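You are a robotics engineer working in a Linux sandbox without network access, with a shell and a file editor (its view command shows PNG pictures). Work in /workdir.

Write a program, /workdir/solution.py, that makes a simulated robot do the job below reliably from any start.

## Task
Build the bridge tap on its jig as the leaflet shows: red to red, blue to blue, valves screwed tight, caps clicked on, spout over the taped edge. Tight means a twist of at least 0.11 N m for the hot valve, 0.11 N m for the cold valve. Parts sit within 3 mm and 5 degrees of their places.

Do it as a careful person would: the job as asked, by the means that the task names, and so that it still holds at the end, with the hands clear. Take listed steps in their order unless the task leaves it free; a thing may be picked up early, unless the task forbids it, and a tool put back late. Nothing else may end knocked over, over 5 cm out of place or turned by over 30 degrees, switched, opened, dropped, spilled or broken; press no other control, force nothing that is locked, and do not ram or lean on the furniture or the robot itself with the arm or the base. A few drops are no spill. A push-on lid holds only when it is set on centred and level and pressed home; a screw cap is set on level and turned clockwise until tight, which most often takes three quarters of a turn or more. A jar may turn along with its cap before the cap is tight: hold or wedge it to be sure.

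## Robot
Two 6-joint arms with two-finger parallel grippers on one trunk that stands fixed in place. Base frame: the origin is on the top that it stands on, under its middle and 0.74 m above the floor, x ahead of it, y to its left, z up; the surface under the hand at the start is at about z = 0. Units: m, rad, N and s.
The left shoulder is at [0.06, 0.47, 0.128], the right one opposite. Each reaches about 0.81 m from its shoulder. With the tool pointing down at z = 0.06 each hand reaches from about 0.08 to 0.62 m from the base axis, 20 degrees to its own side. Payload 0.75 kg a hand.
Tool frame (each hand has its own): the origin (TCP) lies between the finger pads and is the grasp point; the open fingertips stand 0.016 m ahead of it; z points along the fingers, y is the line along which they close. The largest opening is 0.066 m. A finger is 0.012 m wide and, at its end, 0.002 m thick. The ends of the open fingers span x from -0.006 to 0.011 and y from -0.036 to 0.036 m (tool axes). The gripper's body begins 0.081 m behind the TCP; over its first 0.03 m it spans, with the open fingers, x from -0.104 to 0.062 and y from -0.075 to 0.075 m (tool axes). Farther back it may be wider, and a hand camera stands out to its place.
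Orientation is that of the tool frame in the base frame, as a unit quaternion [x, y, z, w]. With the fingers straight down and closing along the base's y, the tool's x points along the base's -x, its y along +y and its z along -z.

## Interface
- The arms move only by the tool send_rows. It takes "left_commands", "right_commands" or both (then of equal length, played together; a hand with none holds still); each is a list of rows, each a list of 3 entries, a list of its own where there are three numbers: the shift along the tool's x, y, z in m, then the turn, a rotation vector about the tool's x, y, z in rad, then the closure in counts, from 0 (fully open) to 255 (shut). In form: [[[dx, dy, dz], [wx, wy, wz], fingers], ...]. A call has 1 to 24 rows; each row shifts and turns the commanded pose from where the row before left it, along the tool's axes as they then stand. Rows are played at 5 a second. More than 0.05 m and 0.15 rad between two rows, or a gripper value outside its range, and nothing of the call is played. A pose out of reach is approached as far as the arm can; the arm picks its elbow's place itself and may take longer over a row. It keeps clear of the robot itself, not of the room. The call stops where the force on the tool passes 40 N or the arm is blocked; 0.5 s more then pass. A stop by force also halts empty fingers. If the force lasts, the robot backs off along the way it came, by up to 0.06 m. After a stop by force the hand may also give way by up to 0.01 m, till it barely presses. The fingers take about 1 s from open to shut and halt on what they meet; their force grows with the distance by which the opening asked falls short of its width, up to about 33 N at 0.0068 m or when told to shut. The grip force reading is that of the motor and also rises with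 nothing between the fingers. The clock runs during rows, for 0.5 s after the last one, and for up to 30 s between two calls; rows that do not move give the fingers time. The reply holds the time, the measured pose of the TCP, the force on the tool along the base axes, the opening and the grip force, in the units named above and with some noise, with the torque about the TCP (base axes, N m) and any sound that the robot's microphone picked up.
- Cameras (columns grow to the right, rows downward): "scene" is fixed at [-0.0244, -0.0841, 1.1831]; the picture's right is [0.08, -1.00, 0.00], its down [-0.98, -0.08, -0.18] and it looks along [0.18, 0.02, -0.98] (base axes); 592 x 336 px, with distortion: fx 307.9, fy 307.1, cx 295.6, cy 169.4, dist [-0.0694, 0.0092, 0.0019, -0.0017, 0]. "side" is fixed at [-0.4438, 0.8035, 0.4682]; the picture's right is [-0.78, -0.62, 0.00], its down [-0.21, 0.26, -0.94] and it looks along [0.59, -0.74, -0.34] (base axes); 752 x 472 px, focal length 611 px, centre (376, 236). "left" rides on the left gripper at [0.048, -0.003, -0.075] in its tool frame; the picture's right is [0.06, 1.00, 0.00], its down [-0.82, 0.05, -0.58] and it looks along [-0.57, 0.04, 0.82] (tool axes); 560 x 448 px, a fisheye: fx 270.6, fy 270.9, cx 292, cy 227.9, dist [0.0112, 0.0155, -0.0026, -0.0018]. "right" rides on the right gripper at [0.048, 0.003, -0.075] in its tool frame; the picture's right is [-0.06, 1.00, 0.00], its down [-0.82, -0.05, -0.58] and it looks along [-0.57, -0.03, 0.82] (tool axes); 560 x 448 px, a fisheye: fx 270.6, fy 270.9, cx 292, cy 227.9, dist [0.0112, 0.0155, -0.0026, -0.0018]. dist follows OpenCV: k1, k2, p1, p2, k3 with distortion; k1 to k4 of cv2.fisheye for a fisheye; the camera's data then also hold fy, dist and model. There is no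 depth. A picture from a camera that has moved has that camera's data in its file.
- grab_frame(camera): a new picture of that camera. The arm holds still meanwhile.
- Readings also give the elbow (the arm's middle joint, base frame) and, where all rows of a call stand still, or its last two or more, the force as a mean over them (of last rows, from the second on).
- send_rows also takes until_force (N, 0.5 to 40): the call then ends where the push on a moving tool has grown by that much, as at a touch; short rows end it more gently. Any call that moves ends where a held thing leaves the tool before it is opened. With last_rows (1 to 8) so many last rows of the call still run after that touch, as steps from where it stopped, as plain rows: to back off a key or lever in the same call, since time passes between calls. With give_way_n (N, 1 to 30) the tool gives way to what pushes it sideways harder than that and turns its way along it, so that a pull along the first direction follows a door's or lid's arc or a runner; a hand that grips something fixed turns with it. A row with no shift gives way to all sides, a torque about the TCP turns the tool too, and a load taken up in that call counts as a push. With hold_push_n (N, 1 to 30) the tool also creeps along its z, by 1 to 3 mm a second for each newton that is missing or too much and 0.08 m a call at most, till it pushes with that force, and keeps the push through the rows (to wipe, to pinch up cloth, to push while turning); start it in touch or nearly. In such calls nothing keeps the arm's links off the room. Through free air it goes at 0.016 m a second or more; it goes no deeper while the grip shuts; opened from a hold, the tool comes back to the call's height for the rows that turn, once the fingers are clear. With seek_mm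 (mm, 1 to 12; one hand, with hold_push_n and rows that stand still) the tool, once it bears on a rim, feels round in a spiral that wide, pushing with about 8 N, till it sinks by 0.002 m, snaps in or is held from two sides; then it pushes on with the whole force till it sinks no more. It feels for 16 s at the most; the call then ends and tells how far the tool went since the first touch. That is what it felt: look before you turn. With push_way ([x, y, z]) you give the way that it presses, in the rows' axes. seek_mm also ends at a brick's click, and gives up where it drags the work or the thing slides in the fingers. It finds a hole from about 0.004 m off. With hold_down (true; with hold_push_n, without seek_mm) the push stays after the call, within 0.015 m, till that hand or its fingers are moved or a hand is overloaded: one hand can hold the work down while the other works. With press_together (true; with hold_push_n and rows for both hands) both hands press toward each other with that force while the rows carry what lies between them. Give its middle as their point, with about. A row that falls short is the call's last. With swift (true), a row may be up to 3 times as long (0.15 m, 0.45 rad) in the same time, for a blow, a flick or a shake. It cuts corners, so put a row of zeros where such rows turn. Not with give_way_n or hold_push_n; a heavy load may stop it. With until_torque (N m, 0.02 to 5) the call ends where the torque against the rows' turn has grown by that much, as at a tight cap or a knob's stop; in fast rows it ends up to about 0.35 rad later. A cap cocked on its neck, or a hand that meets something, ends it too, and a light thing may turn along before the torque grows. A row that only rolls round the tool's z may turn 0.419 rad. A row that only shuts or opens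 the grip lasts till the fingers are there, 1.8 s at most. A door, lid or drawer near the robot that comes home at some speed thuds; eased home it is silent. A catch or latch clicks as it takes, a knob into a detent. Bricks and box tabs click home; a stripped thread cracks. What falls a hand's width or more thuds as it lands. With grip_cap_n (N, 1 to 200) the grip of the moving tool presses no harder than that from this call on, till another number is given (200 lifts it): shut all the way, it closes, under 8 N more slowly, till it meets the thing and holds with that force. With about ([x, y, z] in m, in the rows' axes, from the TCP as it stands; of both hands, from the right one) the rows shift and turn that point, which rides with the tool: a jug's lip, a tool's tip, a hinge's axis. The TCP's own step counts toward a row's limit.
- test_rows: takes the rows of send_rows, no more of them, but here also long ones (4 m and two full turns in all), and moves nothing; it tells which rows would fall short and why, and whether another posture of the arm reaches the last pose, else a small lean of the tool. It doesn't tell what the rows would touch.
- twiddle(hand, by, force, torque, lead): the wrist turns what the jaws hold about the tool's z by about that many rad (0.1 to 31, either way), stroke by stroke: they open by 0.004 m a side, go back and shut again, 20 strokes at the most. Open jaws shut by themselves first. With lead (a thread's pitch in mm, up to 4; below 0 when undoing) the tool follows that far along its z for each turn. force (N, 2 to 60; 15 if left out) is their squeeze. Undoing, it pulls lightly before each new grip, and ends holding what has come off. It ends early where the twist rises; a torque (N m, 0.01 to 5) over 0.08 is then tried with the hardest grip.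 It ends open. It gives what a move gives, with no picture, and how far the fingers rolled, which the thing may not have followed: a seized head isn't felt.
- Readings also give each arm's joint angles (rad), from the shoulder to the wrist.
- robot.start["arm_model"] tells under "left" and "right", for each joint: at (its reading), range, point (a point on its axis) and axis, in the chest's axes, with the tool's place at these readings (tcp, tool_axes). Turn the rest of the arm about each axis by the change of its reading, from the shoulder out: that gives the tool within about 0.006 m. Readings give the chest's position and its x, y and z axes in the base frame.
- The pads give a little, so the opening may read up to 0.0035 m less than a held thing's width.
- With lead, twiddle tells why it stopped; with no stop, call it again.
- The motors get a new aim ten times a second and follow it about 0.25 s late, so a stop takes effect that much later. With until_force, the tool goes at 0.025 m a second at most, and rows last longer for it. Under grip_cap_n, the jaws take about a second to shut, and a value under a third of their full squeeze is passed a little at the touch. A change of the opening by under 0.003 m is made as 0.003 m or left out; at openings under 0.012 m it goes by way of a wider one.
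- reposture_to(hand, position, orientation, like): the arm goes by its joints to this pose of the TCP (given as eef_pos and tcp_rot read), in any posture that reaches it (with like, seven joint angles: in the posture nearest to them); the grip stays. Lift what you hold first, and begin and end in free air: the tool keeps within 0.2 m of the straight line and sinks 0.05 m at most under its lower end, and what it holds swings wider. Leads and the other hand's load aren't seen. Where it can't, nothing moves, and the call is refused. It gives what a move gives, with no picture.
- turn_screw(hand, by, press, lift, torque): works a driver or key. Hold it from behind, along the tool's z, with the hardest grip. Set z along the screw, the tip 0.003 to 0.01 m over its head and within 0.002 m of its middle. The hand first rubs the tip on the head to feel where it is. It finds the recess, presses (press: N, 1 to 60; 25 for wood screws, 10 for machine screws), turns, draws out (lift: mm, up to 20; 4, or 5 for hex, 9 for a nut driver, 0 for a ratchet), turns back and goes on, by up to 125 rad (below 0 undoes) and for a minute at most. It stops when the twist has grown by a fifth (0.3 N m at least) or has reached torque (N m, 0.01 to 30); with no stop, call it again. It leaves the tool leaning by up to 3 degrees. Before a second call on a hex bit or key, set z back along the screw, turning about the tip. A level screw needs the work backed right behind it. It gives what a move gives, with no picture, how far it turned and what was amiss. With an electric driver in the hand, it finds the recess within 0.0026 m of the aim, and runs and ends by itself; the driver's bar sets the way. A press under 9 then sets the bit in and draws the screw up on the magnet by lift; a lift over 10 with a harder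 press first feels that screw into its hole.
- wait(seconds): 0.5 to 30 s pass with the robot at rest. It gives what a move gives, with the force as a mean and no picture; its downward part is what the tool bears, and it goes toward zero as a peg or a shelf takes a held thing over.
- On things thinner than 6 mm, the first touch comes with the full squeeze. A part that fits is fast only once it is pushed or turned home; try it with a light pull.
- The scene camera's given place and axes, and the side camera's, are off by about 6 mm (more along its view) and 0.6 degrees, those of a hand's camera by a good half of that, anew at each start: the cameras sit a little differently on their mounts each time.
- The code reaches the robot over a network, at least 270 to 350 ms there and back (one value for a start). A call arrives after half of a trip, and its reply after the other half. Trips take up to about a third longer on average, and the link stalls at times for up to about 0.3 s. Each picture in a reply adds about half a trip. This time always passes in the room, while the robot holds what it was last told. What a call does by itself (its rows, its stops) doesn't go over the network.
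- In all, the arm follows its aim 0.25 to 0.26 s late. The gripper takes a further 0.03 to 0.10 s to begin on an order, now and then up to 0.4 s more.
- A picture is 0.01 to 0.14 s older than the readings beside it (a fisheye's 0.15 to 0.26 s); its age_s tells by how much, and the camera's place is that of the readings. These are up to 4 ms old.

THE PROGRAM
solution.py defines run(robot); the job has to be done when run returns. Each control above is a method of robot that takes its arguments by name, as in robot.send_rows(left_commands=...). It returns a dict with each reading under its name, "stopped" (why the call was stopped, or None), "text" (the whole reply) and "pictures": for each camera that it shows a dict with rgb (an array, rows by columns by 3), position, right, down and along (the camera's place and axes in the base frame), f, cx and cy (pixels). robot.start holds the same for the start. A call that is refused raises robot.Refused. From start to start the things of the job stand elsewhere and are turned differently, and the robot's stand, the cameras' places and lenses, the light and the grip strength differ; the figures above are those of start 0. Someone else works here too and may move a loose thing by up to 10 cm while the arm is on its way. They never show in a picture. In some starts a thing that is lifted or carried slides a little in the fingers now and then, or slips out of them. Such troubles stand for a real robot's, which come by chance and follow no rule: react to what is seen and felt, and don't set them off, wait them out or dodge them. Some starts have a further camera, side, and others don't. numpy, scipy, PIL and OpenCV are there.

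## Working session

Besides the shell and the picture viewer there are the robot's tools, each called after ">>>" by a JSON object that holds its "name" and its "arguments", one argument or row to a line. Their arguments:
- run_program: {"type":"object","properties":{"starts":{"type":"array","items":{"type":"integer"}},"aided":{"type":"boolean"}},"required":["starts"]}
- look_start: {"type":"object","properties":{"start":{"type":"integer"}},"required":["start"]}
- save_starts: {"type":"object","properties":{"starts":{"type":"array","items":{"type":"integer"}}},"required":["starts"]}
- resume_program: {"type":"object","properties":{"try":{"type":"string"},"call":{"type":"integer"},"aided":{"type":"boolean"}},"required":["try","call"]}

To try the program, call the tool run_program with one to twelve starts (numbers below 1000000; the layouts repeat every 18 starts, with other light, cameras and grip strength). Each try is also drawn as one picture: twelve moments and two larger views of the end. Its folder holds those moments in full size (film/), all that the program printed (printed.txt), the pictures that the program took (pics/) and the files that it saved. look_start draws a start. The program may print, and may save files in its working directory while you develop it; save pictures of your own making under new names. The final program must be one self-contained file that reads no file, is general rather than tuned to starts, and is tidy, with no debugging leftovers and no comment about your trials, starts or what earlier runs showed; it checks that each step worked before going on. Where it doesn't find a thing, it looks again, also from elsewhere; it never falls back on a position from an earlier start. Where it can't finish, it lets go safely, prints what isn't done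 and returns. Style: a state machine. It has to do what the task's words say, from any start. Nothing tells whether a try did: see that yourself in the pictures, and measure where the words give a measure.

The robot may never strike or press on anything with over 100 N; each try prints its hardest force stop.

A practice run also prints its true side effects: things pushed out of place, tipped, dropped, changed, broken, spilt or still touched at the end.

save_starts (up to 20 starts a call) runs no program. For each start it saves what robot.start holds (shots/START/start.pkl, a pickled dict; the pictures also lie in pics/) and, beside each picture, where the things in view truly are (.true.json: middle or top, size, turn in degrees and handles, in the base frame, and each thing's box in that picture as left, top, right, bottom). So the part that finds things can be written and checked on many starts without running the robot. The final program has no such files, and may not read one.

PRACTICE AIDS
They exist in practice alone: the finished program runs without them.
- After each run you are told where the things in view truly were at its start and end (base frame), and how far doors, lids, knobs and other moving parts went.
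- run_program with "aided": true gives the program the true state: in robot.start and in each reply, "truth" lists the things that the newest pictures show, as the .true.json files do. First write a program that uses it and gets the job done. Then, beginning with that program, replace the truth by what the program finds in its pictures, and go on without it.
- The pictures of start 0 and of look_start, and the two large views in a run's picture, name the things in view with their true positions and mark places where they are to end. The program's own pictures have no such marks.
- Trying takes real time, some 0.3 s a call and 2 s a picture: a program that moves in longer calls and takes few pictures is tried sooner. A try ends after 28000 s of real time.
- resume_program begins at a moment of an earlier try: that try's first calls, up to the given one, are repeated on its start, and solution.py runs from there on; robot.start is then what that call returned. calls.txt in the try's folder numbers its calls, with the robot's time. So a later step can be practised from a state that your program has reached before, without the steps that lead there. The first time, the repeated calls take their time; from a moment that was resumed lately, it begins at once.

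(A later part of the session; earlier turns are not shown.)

```bash
cd /workdir && cat src/d_vision.py src/e_arm.py src/f_hand.py
```

```text
# ---------------------------------------------------------------- pictures, and fitting shapes to them

EDGE_FLOOR = 0.014
DIRECTIONS = 8


class View:
    """One picture with its lens."""

    def __init__(self, picture):
        self.rgb = np.ascontiguousarray(picture["rgb"])
        self.height, self.width = self.rgb.shape[:2]
        self.focal = np.array([picture["f"], picture.get("fy", picture["f"])], float)
        self.centre = np.array([picture["cx"], picture["cy"]], float)
        self.fisheye = picture.get("model") == "fisheye"
        self.dist = np.array(picture.get("dist", np.zeros(5)), float)
        axes = np.array([picture["right"], picture["down"], picture["along"]], float).T
        self.told = frame(picture["position"], Rotation.from_matrix(axes).as_matrix())
        self.pose = self.told
        pixels = self.rgb[::4, ::4].reshape(-1, 3)
        self.ground = np.median(pixels[pixels[:, 1] >= np.percentile(pixels[:, 1], 50)], axis=0).astype(np.float32) + 1
        self.colour = cv2.GaussianBlur(self.rgb.astype(np.float32), (0, 0), 0.7) / self.ground
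        red, green, blue = cv2.split(self.colour)
        self.tones = cv2.merge([(red + 2 * green + blue) / 4, 1.2 * (red - green), 0.7 * (green - blue)])
        rows, columns = np.mgrid[:self.height, :self.width]
        self.usable = (np.minimum(rows, self.height - 1 - rows) > 2) & (np.minimum(columns, self.width - 1 - columns) > 2)
        if self.fisheye:
            self.usable &= np.hypot(columns - self.centre[0], rows - self.centre[1]) < 285
        self._responses = None

    def project(self, points):
        """Pixels of points in the camera's frame."""
        k = self.dist
        if self.fisheye:
            r = np.maximum(np.hypot(points[..., 0], points[..., 1]), 1e-12)
            t = np.arctan2(r, points[..., 2])
            tt = t * t
            plane = points[..., :2] * (t * (1 + tt * (k[0] + tt * (k[1] + tt * (k[2] + tt * k[3])))) / r)[..., None]
        else:
            x, y = np.moveaxis(points[..., :2] / np.maximum(points[..., 2:], 1e-3), -1, 0)
            rr = np.minimum(x * x + y * y, 3)
            gain = 1 + rr * (k[0] + rr * (k[1] + rr * k[4]))
            plane = np.stack([x * gain + 2 * k[2] * x * y + k[3] * (rr + 2 * x * x),
                              y * gain + 2 * k[3] * x * y + k[2] * (rr + 2 * y * y)], -1)
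        return plane * self.focal + self.centre

    def ray(self, pixel):
        """The direction of a pixel in the camera's frame."""
        wanted = (np.asarray(pixel, float) - self.centre) / self.focal
        guess = wanted.copy()
        for _ in range(6):
            size = np.maximum(np.linalg.norm(guess, axis=-1, keepdims=True), 1e-9)
            way = np.concatenate([guess, size / np.tan(size) if self.fisheye else np.ones_like(size)], -1)
            guess = guess + wanted - (self.project(way) - self.centre) / self.focal
        return unit(way)

    def sees(self, pixels):
        index = np.rint(pixels).astype(int)
        return self.usable[index[..., 1].clip(0, self.height - 1), index[..., 0].clip(0, self.width - 1)]

    def sample(self, image, pixels):
        pixels = pixels.astype(np.float32)
        return cv2.remap(image, pixels[..., 0], pixels[..., 1], cv2.INTER_LINEAR, borderMode=cv2.BORDER_REPLICATE)

    def responses(self):
        """How much each pixel looks like an edge, for each of a few directions."""
        if self._responses is None:
            gx, gy = (cv2.Scharr(self.tones, -1, *order, scale=1 / 32) for order in ((1, 0), (0, 1)))
            xx, xy, yy = (gx * gx).sum(2), (gx * gy).sum(2), (gy * gy).sum(2)
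            angles = np.arange(DIRECTIONS) * np.pi / DIRECTIONS
            across = [np.sqrt(np.maximum(c * c * xx + 2 * c * s * xy + s * s * yy, 0))
                      for c, s in zip(np.cos(angles).tolist(), np.sin(angles).tolist())]
            self._responses = []
            for i in range(DIRECTIONS):
                clear = np.maximum(across[i] - across[(i + DIRECTIONS // 2) % DIRECTIONS], 0)
                level = clear * clear / (clear * clear + (1.5 * EDGE_FLOOR) ** 2)
                self._responses.append(np.where(self.usable, level, np.float32(0.2)))
        return self._responses


class Contour:
    """The edge points of a shape that a view should show, with the shape at a pose in the camera's frame."""

    def __init__(self, view, shape, pose, screens=()):
        rows = shape.visible_edges(inverse(pose)[:3, 3])
        seen = apply(pose, rows[:, :3])
        pixels = view.project(seen)
        tangent = view.project(seen + 1e-4 * rows[:, 3:6] @ pose[:3, :3].T) - pixels
        scale = 1e-4 * view.focal[0] / np.linalg.norm(seen, axis=1)
        keep = view.sees(pixels) & (np.linalg.norm(tangent, axis=1) > 0.15 * scale)
        self.share = keep.sum() / max(len(keep), 1)
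        for screen, place in screens:
            back = inverse(place)
            lifted = apply(back @ pose, rows[:, :3] + GAP * rows[:, 6:9])
            keep[keep] = ~screen.hides(lifted[keep], back[:3, 3])
        self.points, self.pixels, self.weights = rows[keep, :3], pixels[keep], rows[keep, 9]
        self.tangents = unit(tangent[keep])
        self.normals = self.tangents[:, ::-1] * [1, -1]

    def nearest_edges(self, view, reach):
        """For each point, the offset of the likeliest edge across it and how clear that edge is (0 to 1)."""
        steps = np.arange(-np.ceil(reach) - 1.5, np.ceil(reach) + 1.75, 0.5)
        line = self.pixels[:, None] + steps[:, None] * self.normals[:, None]
        left, middle, right = (view.sample(view.tones, line + k * self.tangents[:, None]) for k in (-1, 0, 1))
        tones = (left + middle + right) / 3
        across = np.linalg.norm(tones[:, 2:] - tones[:, :-2], axis=2)
        along = np.linalg.norm(right - left, axis=2)[:, 1:-1] / 2
        before, here, after = across[:, :-2], across[:, 1:-1], across[:, 2:]
        offsets = steps[2:-2] + 0.25 * (before - after) / np.minimum(before - 2 * here + after, -1e-9)
        clear = np.maximum(here - along[:, 1:-1], 0)
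        level = clear ** 2 / (clear ** 2 + EDGE_FLOOR ** 2) * (here >= before) * (here > after) * view.sees(line[:, 2:-2])
        offsets = np.where(level > 0, offsets, reach)
        best = (level * (clear + 1e-9) ** 0.25 * np.exp(-np.square(offsets / reach))).argmax(1)
        index = np.arange(len(best))
        return offsets[index, best], level[index, best]


class Fit:
    """A shape's pose in the camera's frame, how well the edges agree (0 to 1), and what the picture alone fixes."""

    def __init__(self, pose, score=0.0, count=0, information=None, surprise=0.0):
        self.pose, self.score, self.count, self.surprise = pose, score, count, surprise
        self.information = np.zeros((6, 6)) if information is None else information


def fit_shape(view, shape, guess, doubt, start=None, reaches=(4, 2.5, 1.5, 1.2), screens=()):
    """Moves a shape onto the picture's edges; doubt is the covariance of the guess, in the shape's own frame."""
    pose = guess if start is None else start
    prior = np.linalg.inv(doubt)
    for reach in reaches:
        contour = Contour(view, shape, pose, screens)
        if len(contour.points) < 12:
            return Fit(pose)
        offsets, level = contour.nearest_edges(view, reach)
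        seen = apply(pose, contour.points)
        slope = np.stack([((view.project(seen + 1e-5 * axis) - contour.pixels) * contour.normals).sum(1) / 1e-5
                          for axis in pose[:3, :3].T], 1)
        jacobian = np.hstack([slope, np.cross(contour.points, slope)])
        strayed = twist_of(inverse(guess) @ pose)
        step = np.zeros(6)
        for width in (1.0, 0.6, 0.4, 0.4):
            error = offsets - jacobian @ step
            weights = contour.weights * level / (1 + np.square(error / (width * reach))) ** 2
            information = (jacobian.T * weights) @ jacobian
            step = np.linalg.solve(information + prior, (jacobian.T * weights) @ offsets - prior @ strayed)
        pose = pose @ nudge(step)
    agree = level * np.exp(-0.5 * np.square((offsets - jacobian @ step) / 0.7))
    strayed = twist_of(inverse(guess) @ pose)
    return Fit(pose, float(agree @ contour.weights / contour.weights.sum()), len(agree), information,
               float(np.sqrt(strayed @ prior @ strayed)))


def slide_shape(view, shape, pose, radius, peaks=1, screens=()):
    """Slides a shape's outline over the picture; gives the best scores, each with the pose swung to that place."""
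    contour = Contour(view, shape, pose, screens)
    if len(contour.points) < 12:
        return []
    responses = view.responses()
    radius = int(radius)
    total = np.zeros((2 * radius + 1, 2 * radius + 1), np.float32)
    bins = np.rint(np.arctan2(contour.normals[:, 1], contour.normals[:, 0]) / np.pi * DIRECTIONS).astype(int) % DIRECTIONS
    chosen = np.unique(np.linspace(0, len(bins) - 1, 160).astype(int))
    for i in chosen:
        x, y = np.rint(contour.pixels[i]).tolist()
        total += float(contour.weights[i]) * cv2.getRectSubPix(responses[bins[i]], total.shape, (x, y))
    total /= contour.weights[chosen].sum()
    middle = contour.pixels.mean(0)
    found = []
    for _ in range(peaks):
        y, x = np.unravel_index(total.argmax(), total.shape)
        old, new = view.ray(np.array([middle, middle + [x - radius, y - radius]]))
        found.append((float(total[y, x]), frame(rotation=turn(np.cross(old, new))) @ pose))
        total[max(y - 3, 0):y + 4, max(x - 3, 0):x + 4] = 0
    return found


# ---------------------------------------------------------------- the arm's geometry and the room

JOINT_LOW = np.array([-3.0, -1.75, 0.38, -2.3, 0.25, -2.97])
JOINT_HIGH = np.array([3.0, 1.17, 2.7, 2.3, 2.14, 2.97])
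UPPER_ARM = np.array([0.0595, 0.0, 0.3])
FOREARM = 0.3
WRIST_TO_TOOL = 0.1998
FULL_OPENING = 0.066
FINGERS_DOWN = np.diag([-1.0, 1.0, -1.0, 1.0])


def spins(angles, axis):
    matrices = np.zeros((len(angles), 3, 3))
    a, b = (axis + 1) % 3, (axis + 2) % 3
    matrices[:, axis, axis] = 1
    matrices[:, a, a] = matrices[:, b, b] = np.cos(angles)
    matrices[:, b, a] = np.sin(angles)
    matrices[:, a, b] = -matrices[:, b, a]
    return matrices


class Linkage:
    """One six-joint arm, elbow up."""

    def __init__(self, model, chest):
        self.shoulder = np.array(model["point"][1]) + chest
        self.sense = np.sign(model["axis"][0][2])

    def links(self, joints):
        """Elbow, wrist, tool place and tool axes for rows of joint angles."""
        q = np.atleast_2d(joints).T
        axes = spins(self.sense * q[0], 2) @ spins(q[1], 1)
        elbow = self.shoulder + axes @ UPPER_ARM
        axes = axes @ spins(q[2], 1)
        wrist = elbow + FOREARM * axes[:, :, 2]
        axes = axes @ spins(self.sense * q[3], 2) @ spins(q[4], 1) @ spins(self.sense * q[5], 2)
        return elbow, wrist, wrist + WRIST_TO_TOOL * axes[:, :, 2], axes

    def forward(self, joints):
        _, _, place, axes = self.links(joints)
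        return frame(place[0], axes[0])

    def solve(self, pose):
        """Joint angles for a tool pose, or for an array of them; a pose out of reach gives a straight elbow."""
        poses = pose.reshape(-1, 4, 4)
        x, y, z = (poses[:, :3, 3] - WRIST_TO_TOOL * poses[:, :3, 2] - self.shoulder).T
        upper, crook = length(UPPER_ARM), np.arctan2(UPPER_ARM[0], UPPER_ARM[2])
        bend = np.arccos(np.clip((x * x + y * y + z * z - upper ** 2 - FOREARM ** 2) / (2 * upper * FOREARM), -1, 1))
        lean = np.arctan2(np.hypot(x, y), z) - np.arctan2(FOREARM * np.sin(bend), upper + FOREARM * np.cos(bend))
        swing = np.arctan2(y, x)
        rest = (spins(swing, 2) @ spins(lean + bend, 1)).transpose(0, 2, 1) @ poses[:, :3, :3]
        joints = [self.sense * swing, lean - crook, bend + crook, self.sense * np.arctan2(rest[:, 1, 2], rest[:, 0, 2]),
                  np.arccos(np.clip(rest[:, 2, 2], -1, 1)), self.sense * np.arctan2(rest[:, 2, 1], -rest[:, 2, 0])]
        return np.stack(joints, 1).reshape(*pose.shape[:-2], 6)


def joint_margin(joints):
    return np.minimum(joints - JOINT_LOW, JOINT_HIGH - joints).min(-1)


def tool_pose(place, yaw, tilt=0.0, roll=0.0):
    """Fingers down, then tilted to point toward the yaw's way; with no roll the camera is on the side behind."""
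    return frame(place) @ about_z(yaw) @ about_y(-tilt) @ FINGERS_DOWN @ about_z(roll)


def hand_balls(opening):
    """Balls (x, y, z, radius) that fill the hand, in the tool's frame."""
    half = opening / MM / 2
    balls = [(52, 0, -80, 15), (30, 0, -85, 16), (-78, 0, -120, 30), (-48, 0, -122, 20), (0, 0, -135, 42), (0, 0, -170, 36)]
    for sign in (1, -1):
        balls += [(x, sign * (half + y), z, r) for x, y, z, r in (
            (6, 1.5, 13.5, 2.5), (0, 1.5, 13.5, 2.5), (7, 4, 6, 3.5), (-1.5, 4, 6, 3.5), (7, 6.5, -3, 5), (-3, 6.5, -3, 5),
            (8, 10, -16, 7), (-6, 10, -16, 7), (9, 14, -32, 10), (-8, 14, -32, 10), (14, 17, -52, 13), (-10, 17, -52, 14),
            (0, 18, -70, 18))]
        balls += [(x, sign * y, -98, 19) for x in (-14, 14) for y in (25, 57)]
    balls = np.array(balls)
    balls[:, 3] += 0.04 * (13.5 - balls[:, 2]).clip(0, 110)
    return balls * MM


class Room:
    """Obstacles by their owners: boxes and cylinders, each as a pose, half sizes and whether it is round."""

    def __init__(self):
        self.things = {}

    def put(self, owner, pieces, pose=np.eye(4)):
        self.things[owner] = [(inverse(pose @ place), half, is_round) for place, half, is_round in pieces]

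    def drop(self, owner):
        self.things.pop(owner, None)

    def gaps(self, balls, without=(), horizon=0.05):
        """The least distance to any obstacle, up to the horizon, for each row of balls."""
        least = np.full(len(balls), horizon)
        if not len(balls):
            return least
        middles = balls[:, :, :3].mean(1)
        spans = (np.linalg.norm(balls[:, :, :3] - middles[:, None], axis=2) + balls[:, :, 3]).max(1)
        for piece in (piece for owner, pieces in self.things.items() if owner not in without for piece in pieces):
            near = distance_to(piece, middles) - spans < least
            least[near] = np.minimum(least[near], (distance_to(piece, balls[near, :, :3]) - balls[near, :, 3]).min(1))
        return least


def distance_to(piece, points):
    back, half, is_round = piece
    local = np.abs(apply(back, points))
    if is_round:
        local[..., 0], local[..., 1] = np.hypot(local[..., 0], local[..., 1]), 0
    out = local - half
    return np.sqrt(np.square(np.maximum(out, 0)).sum(-1)) + np.minimum(out.max(-1), 0)


# ---------------------------------------------------------------- one hand: calibration, moving, looking

JOINT_PLAY = np.array([2.0, 21.0, 6.5, 1.8, 3.3, 1.3]) * 1e-3
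JOINT_JERK = np.array([2.0, 3.5, 3.5, 2.0, 2.2, 2.5]) * 1e-3
JOINT_SETS = [[j for j in range(6) if bits >> j & 1] for bits in range(64)]
EASE = 0.6
ERROR_SPREAD = np.array([8, 8, 8, 60, 35, 40, 3, 3, 5, 5, 5, 5, 1.5, 1.5, 2, 4, 4, 1]) * 1e-3
JOINT_SWEEP = np.array([0.5, 0.5, 0.4, 0.2, 0.22, 0.15])
RAISE = np.array([0, 1.0, 0, 0, 0, 0])
TRAVEL_GAP = 0.022
STILL = [[0.0, 0.0, 0.0], [0.0, 0.0, 0.0]]


class Trouble(Exception):
    """A step did not go as planned."""


class Hand:
    """An arm with its gripper and camera. Poses given to it and taken from it are true ones, in the base frame.

    The errors are six joint offsets, a twist of the camera on its mount and a twist of the arm's foot.
    The lead is how far each motor's aim lies ahead of its joint, within the play that friction leaves."""

    def __init__(self, robot, side, room):
        self.robot, self.side, self.room = robot, side, room
        self.reply = {name: value for name, value in robot.start.items() if name != "pictures"}
        self.linkage = Linkage(robot.start["arm_model"][side], np.array(robot.start["chest position"]))
        self.joints = self.read_joints()
        self.given_mount = inverse(self.linkage.forward(self.joints)) @ View(robot.start["pictures"][side]).told
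        self.errors = np.zeros(18)
        self.lead = np.zeros(6)
        self.closure = 0
        self.load = []
        self.sounds = []

    def read(self, name):
        return np.array(self.reply[f"{self.side}_{name}"], float)

    def read_joints(self):
        """The joint angles as read, refined by the finer reading of the tool's place."""
        joints = np.delete(self.read("joint angles"), 2)
        places = self.linkage.links(joints + np.vstack([np.zeros(6), 1e-6 * np.eye(6)]))[2]
        return joints + np.linalg.pinv((places[1:] - places[0]).T / 1e-6, rcond=0.1) @ (self.read("eef_pos") - places[0])

    def foot(self, errors):
        return frame(self.linkage.shoulder) @ nudge(errors[12:]) @ frame(-self.linkage.shoulder)

    def pose_at(self, joints, errors=None):
        errors = self.errors if errors is None else errors
        return self.foot(errors) @ self.linkage.forward(joints + errors[:6])

    def camera_at(self, joints, errors):
        return self.pose_at(joints, errors) @ self.given_mount @ nudge(errors[6:12])

    def joints_for(self, pose):
        return self.linkage.solve(inverse(self.foot(self.errors)) @ pose) - self.errors[:6]

    @property
    def pose(self):
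        return self.pose_at(self.joints)

    @property
    def mount(self):
        return self.given_mount @ nudge(self.errors[6:12])

    @property
    def opening(self):
        return float(self.read("grip_width"))

    def gaps(self, joints, opening, load=(), without=(), room=None):
        """How far the arm, the hand and its load stay from the room and from the upper arm, for rows of joint angles."""
        elbow, wrist, place, axes = self.linkage.links(joints + self.errors[:6])
        local = np.vstack([hand_balls(opening), *load])
        hand = local[:, :3] @ axes.transpose(0, 2, 1) + place[:, None]
        forearm = np.stack([elbow + share * (wrist - elbow) for share in np.linspace(0, 1, 7)], 1)
        upper = np.stack([elbow + share * (self.linkage.shoulder - elbow) for share in (0.2, 0.4, 0.6, 0.8)], 1)
        own = np.linalg.norm(hand[:, :, None] - upper[:, None], axis=3).min(2) - local[:, 3] - 0.055
        centres = apply(self.foot(self.errors), np.concatenate([hand, forearm, upper[:, :2]], 1))
        radii = np.broadcast_to(np.r_[local[:, 3], np.full(9, 0.036)], centres.shape[:2])
        return np.minimum((room or self.room).gaps(np.dstack([centres, radii]), without), own.min(1))

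    @property
    def play(self):
        reach = length((self.linkage.links(self.joints)[1][0] - self.linkage.shoulder)[:2])
        return JOINT_PLAY * [1, min(0.1 + 2.4 * reach, 1), 1, 1, 1, 1]

    def call(self, control, aim=None, **arguments):
        """Uses one of the robot's controls and takes in the readings; gives the reason of a stop, or None."""
        aim = self.joints + self.lead if aim is None else aim
        try:
            self.reply = getattr(self.robot, control)(**arguments)
        except self.robot.Refused as refusal:
            raise Trouble(f"the robot refused a call: {refusal}") from refusal
        self.sounds.append(str(self.reply.get("heard", "")))
        self.joints = self.read_joints()
        aim = self.joints if self.reply["stopped"] or "hold_push_n" in arguments else aim
        self.lead = np.clip(aim - self.joints, -self.play, self.play)
        return self.reply["stopped"]

    def send(self, rows, aim=None, **options):
        return self.call("send_rows", aim, **{f"{self.side}_commands": [[*row, self.closure] for row in rows]}, **options)

    def follow(self, path, rest=1, **options):
        """Plays joint angles, one set a row, each motor aiming ahead by its play; then eases the aim off."""
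        play, first = self.play, self.joints
        aims, lead, last = [self.joints + self.lead], self.lead, self.joints
        for joints in path:
            share = np.minimum(np.abs(joints - last) / (0.05 * play + 3e-4), 1) ** 2
            lead, last = lead + share * (np.sign(joints - last) * play - lead), joints
            aims.append(joints + lead)
        if rest:
            lead = np.clip(lead, -EASE * play, EASE * play)
            aims += [aims[-1]] * rest + [last + lead]
        steps = [aims[0]]
        for aim in aims[1:]:
            step = twist_of(inverse(self.linkage.forward(steps[-1])) @ self.linkage.forward(aim))
            count = int(max(length(step[:3]) / 0.044, length(step[3:]) / 0.14)) + 1
            steps += list(np.linspace(steps[-1], aim, count + 1)[1:])
        poses = [self.linkage.forward(aim) for aim in steps]
        rows = [twist_of(inverse(a) @ b).reshape(2, 3).tolist() for a, b in zip(poses, poses[1:])]
        for chunk in np.array_split(np.arange(len(rows)), (len(rows) + 23) // 24):
            stop = self.send([rows[i] for i in chunk], steps[chunk[-1] + 1], **options)
            if stop:
                return stop
        self.lead = np.where((self.joints - first) * np.sign(last - first) > 2.5e-3, lead, self.lead)
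        return None

    def line(self, start, goal, step):
        """Joint angles along a straight line of the tool."""
        way = twist_of(inverse(start) @ goal)
        count = int(max(length(way[:3]) / step, length(way[3:]) / min(5 * step, 0.12))) + 1
        return np.array([self.joints_for(start @ nudge(way * (i + 1) / count)) for i in range(count)])

    def glide(self, goal, step=0.02, **options):
        path = self.line(self.pose, goal, step)
        if joint_margin(path[-1]) < -0.06 or np.abs(np.diff(np.vstack([self.joints, path]), axis=0)).max() > 0.8:
            raise Trouble(f"the {self.side} arm cannot go straight to its goal")
        return self.follow(path, **options)

    def back_off(self, distance, way=None):
        """Draws back along the fingers, or another way, as far as the joints allow."""
        start = self.pose
        path = self.line(start, frame(distance * (-start[:3, 2] if way is None else way)) @ start, 0.012)
        jumps = np.abs(np.diff(np.vstack([self.joints, path]), axis=0)).max(1)
        path = path[np.cumsum((joint_margin(path) < -0.06) | (jumps > 0.8)) == 0]
        if len(path):
            self.follow(path)

    def leg(self, start, end, step):
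        """Joint angles from start to end, so many that no part of the hand moves much more than the step."""
        travel = length((end - start) * JOINT_SWEEP)
        return np.linspace(start, end, int(travel / step) + 2)

    def route(self, goal, care):
        """Corners of a way to these joint angles that keeps clear of the room, the farther the more care, or None."""
        ends = np.array([self.joints, goal])
        end_gaps = self.gaps(ends, self.opening, self.load)

        def free(a, b):
            joints = self.leg(a, b, 0.012)
            away = np.linalg.norm((joints[:, None] - ends) * JOINT_SWEEP, axis=2)
            needed = np.minimum((np.minimum(end_gaps * care, end_gaps) - 1.5 * MM + 0.08 * care * away).min(1), TRAVEL_GAP * care)
            return joint_margin(joints[1:-1]).min(initial=0) >= min(joint_margin(ends).min(), 0) and bool(
                (self.gaps(joints, self.opening, self.load) >= needed).all())

        def ways_out(end):
            pose = self.pose_at(end)
            lifted = [self.joints_for(shift(z=rise) @ pose) for rise in (0.04, 0.09)]
            lifted += [self.joints_for(pose @ shift(z=-back)) for back in (0.04, 0.09)]
            firsts = [[]] + [[joints] for joints in lifted if joint_margin(joints) > 0 and free(end, joints)]
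            raised = [first + [(first or [end])[0] - angle * RAISE] for first in firsts for angle in (0.15, 0.35, 0.6)]
            return firsts + [way for way in raised if joint_margin(way[-1]) > 0 and free(([end] + way)[-2], way[-1])]

        if free(*ends):
            return list(ends)
        outs, ins = ways_out(ends[0]), ways_out(ends[1])
        ways = [([ends[0], *out], [*into[::-1], ends[1]]) for out in outs for into in ins]
        ways.sort(key=lambda way: np.linalg.norm(np.diff(way[0] + way[1], axis=0) * JOINT_SWEEP, axis=1).sum())
        for out, into in ways:
            if free(out[-1], into[0]):
                return out + into
        chance = np.random.default_rng(len(ways))
        for _ in range(120):
            out, into = ways[chance.integers(len(ways))]
            via = (out[-1] + into[0]) / 2 - 0.3 * RAISE + chance.normal(size=6) * [0.4, 0.4, 0.4, 0.5, 0.4, 1.0]
            if joint_margin(via) > 0 and free(out[-1], via) and free(via, into[0]):
                return out + [via] + into
        return None

    def way_to(self, goal):
        joints = self.joints_for(goal)
        cares = (1.0, 0.6, 0.35) if joint_margin(joints) > -0.03 else ()
        return next(filter(None, (self.route(joints, care) for care in cares)), None)

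    def travel(self, goal, rest=1):
        """Goes to a pose on a free way, starting and ending gently."""
        corners = self.way_to(goal)
        if corners is None:
            raise Trouble(f"the {self.side} arm finds no free way")
        path = []
        for start, end in zip(corners, corners[1:]):
            shares = np.linspace(0, 1, len(self.leg(start, end, 0.036)) + 1)[1:]
            path += list(start + (shares - 0.09 * np.sin(2 * np.pi * shares))[:, None] * (end - start))
        stop = self.follow(path, rest)
        if stop or length(self.pose[:3, 3] - goal[:3, 3]) > 0.03:
            raise Trouble(f"the {self.side} arm did not arrive ({stop or 'it fell short'})")

    def correction(self, goal, point, tolerance):
        """The joint changes that bring a point of the tool nearest to where the goal has it. A joint jerks as it
        breaks free, so only those move that do more good than harm. The tolerance is in mm and degrees."""
        weights = 1 / (np.array(tolerance)[[0, 0, 1, 2, 2, 3]] * ([MM] * 3 + [DEG] * 3))

        def miss(joints):
            pose = self.pose_at(joints)
            return weights * np.r_[apply(goal, point) - apply(pose, point), turn_vector(goal[:3, :3] @ pose[:3, :3].T)]

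        error = miss(self.joints)
        slopes = np.stack([(error - miss(self.joints + 1e-6 * way)) / 1e-6 for way in np.eye(6)], 1)
        best, least = np.zeros(6), error @ error - 0.5
        for moved in JOINT_SETS[1:]:
            change = np.zeros(6)
            change[moved] = np.linalg.lstsq(slopes[:, moved], error, rcond=None)[0]
            cost = np.square(error - slopes @ change).sum() + np.square(slopes * JOINT_JERK)[:, moved].sum()
            if cost < least:
                best, least = change, cost
        return best

    def settle(self, goal, point, tolerance, tries=4):
        """Corrects what friction has left; gives what is still missing at that point of the tool."""
        for _ in range(tries):
            change = self.correction(goal, point, tolerance)
            count = int(length(change * JOINT_SWEEP) / 0.005) + 1
            if not change.any() or self.follow(np.linspace(self.joints, self.joints + change, count + 1)[1:]):
                break
        return apply(goal, point) - apply(self.pose, point)

    def roll(self, angle, step, **options):
        """Turns the tool about its own axis, by a step a row."""
        count = int(np.ceil(abs(angle) / step - 1e-6))
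        for chunk in np.array_split(np.arange(count), (count + 23) // 24) if count > 0 else ():
            stop = self.send([[[0.0, 0.0, 0.0], [0.0, 0.0, angle / count]]] * len(chunk), **options)
            if stop:
                return stop
        return None

    def press(self, force, **options):
        """Pushes straight down with a force."""
        return self.send([STILL] * 7, hold_push_n=force, push_way=(-self.pose[2, :3]).tolist(), **options)

    def set_opening(self, width, **options):
        self.closure = int(np.clip(round(255 * (1 - width / FULL_OPENING)), 0, 255))
        return self.send([STILL], **options)

    def look(self):
        """A new picture of the hand's camera, with the fingers' roots blanked out."""
        view = View(self.robot.grab_frame(camera=self.side)["pictures"][self.side])
        view.joints, view.opening, view.pose = self.joints, self.opening, self.pose @ self.mount
        view.screens = [(finger_shape(self.opening + FINGER_SHADE), inverse(self.mount))]
        blank = np.zeros(view.usable.shape, np.uint8)
        for sign in (1, -1):
            corners = np.array([(x, sign * (y + self.opening / MM / 2), z) for x, z in FINGER_ROOT for y in (2, 17, 32, 50)])
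            pixels = view.project(apply(inverse(self.mount), corners * MM))
            cv2.fillConvexPoly(blank, cv2.convexHull(np.rint(pixels).astype(np.int32)), 1)
        view.usable &= blank == 0
        return view


FINGER_SHADE = -0.4 * MM
FINGER_ROOT = [(21, -37), (28, -42), (31, -52), (25, -70), (-25, -48), (-25, -70)]
```

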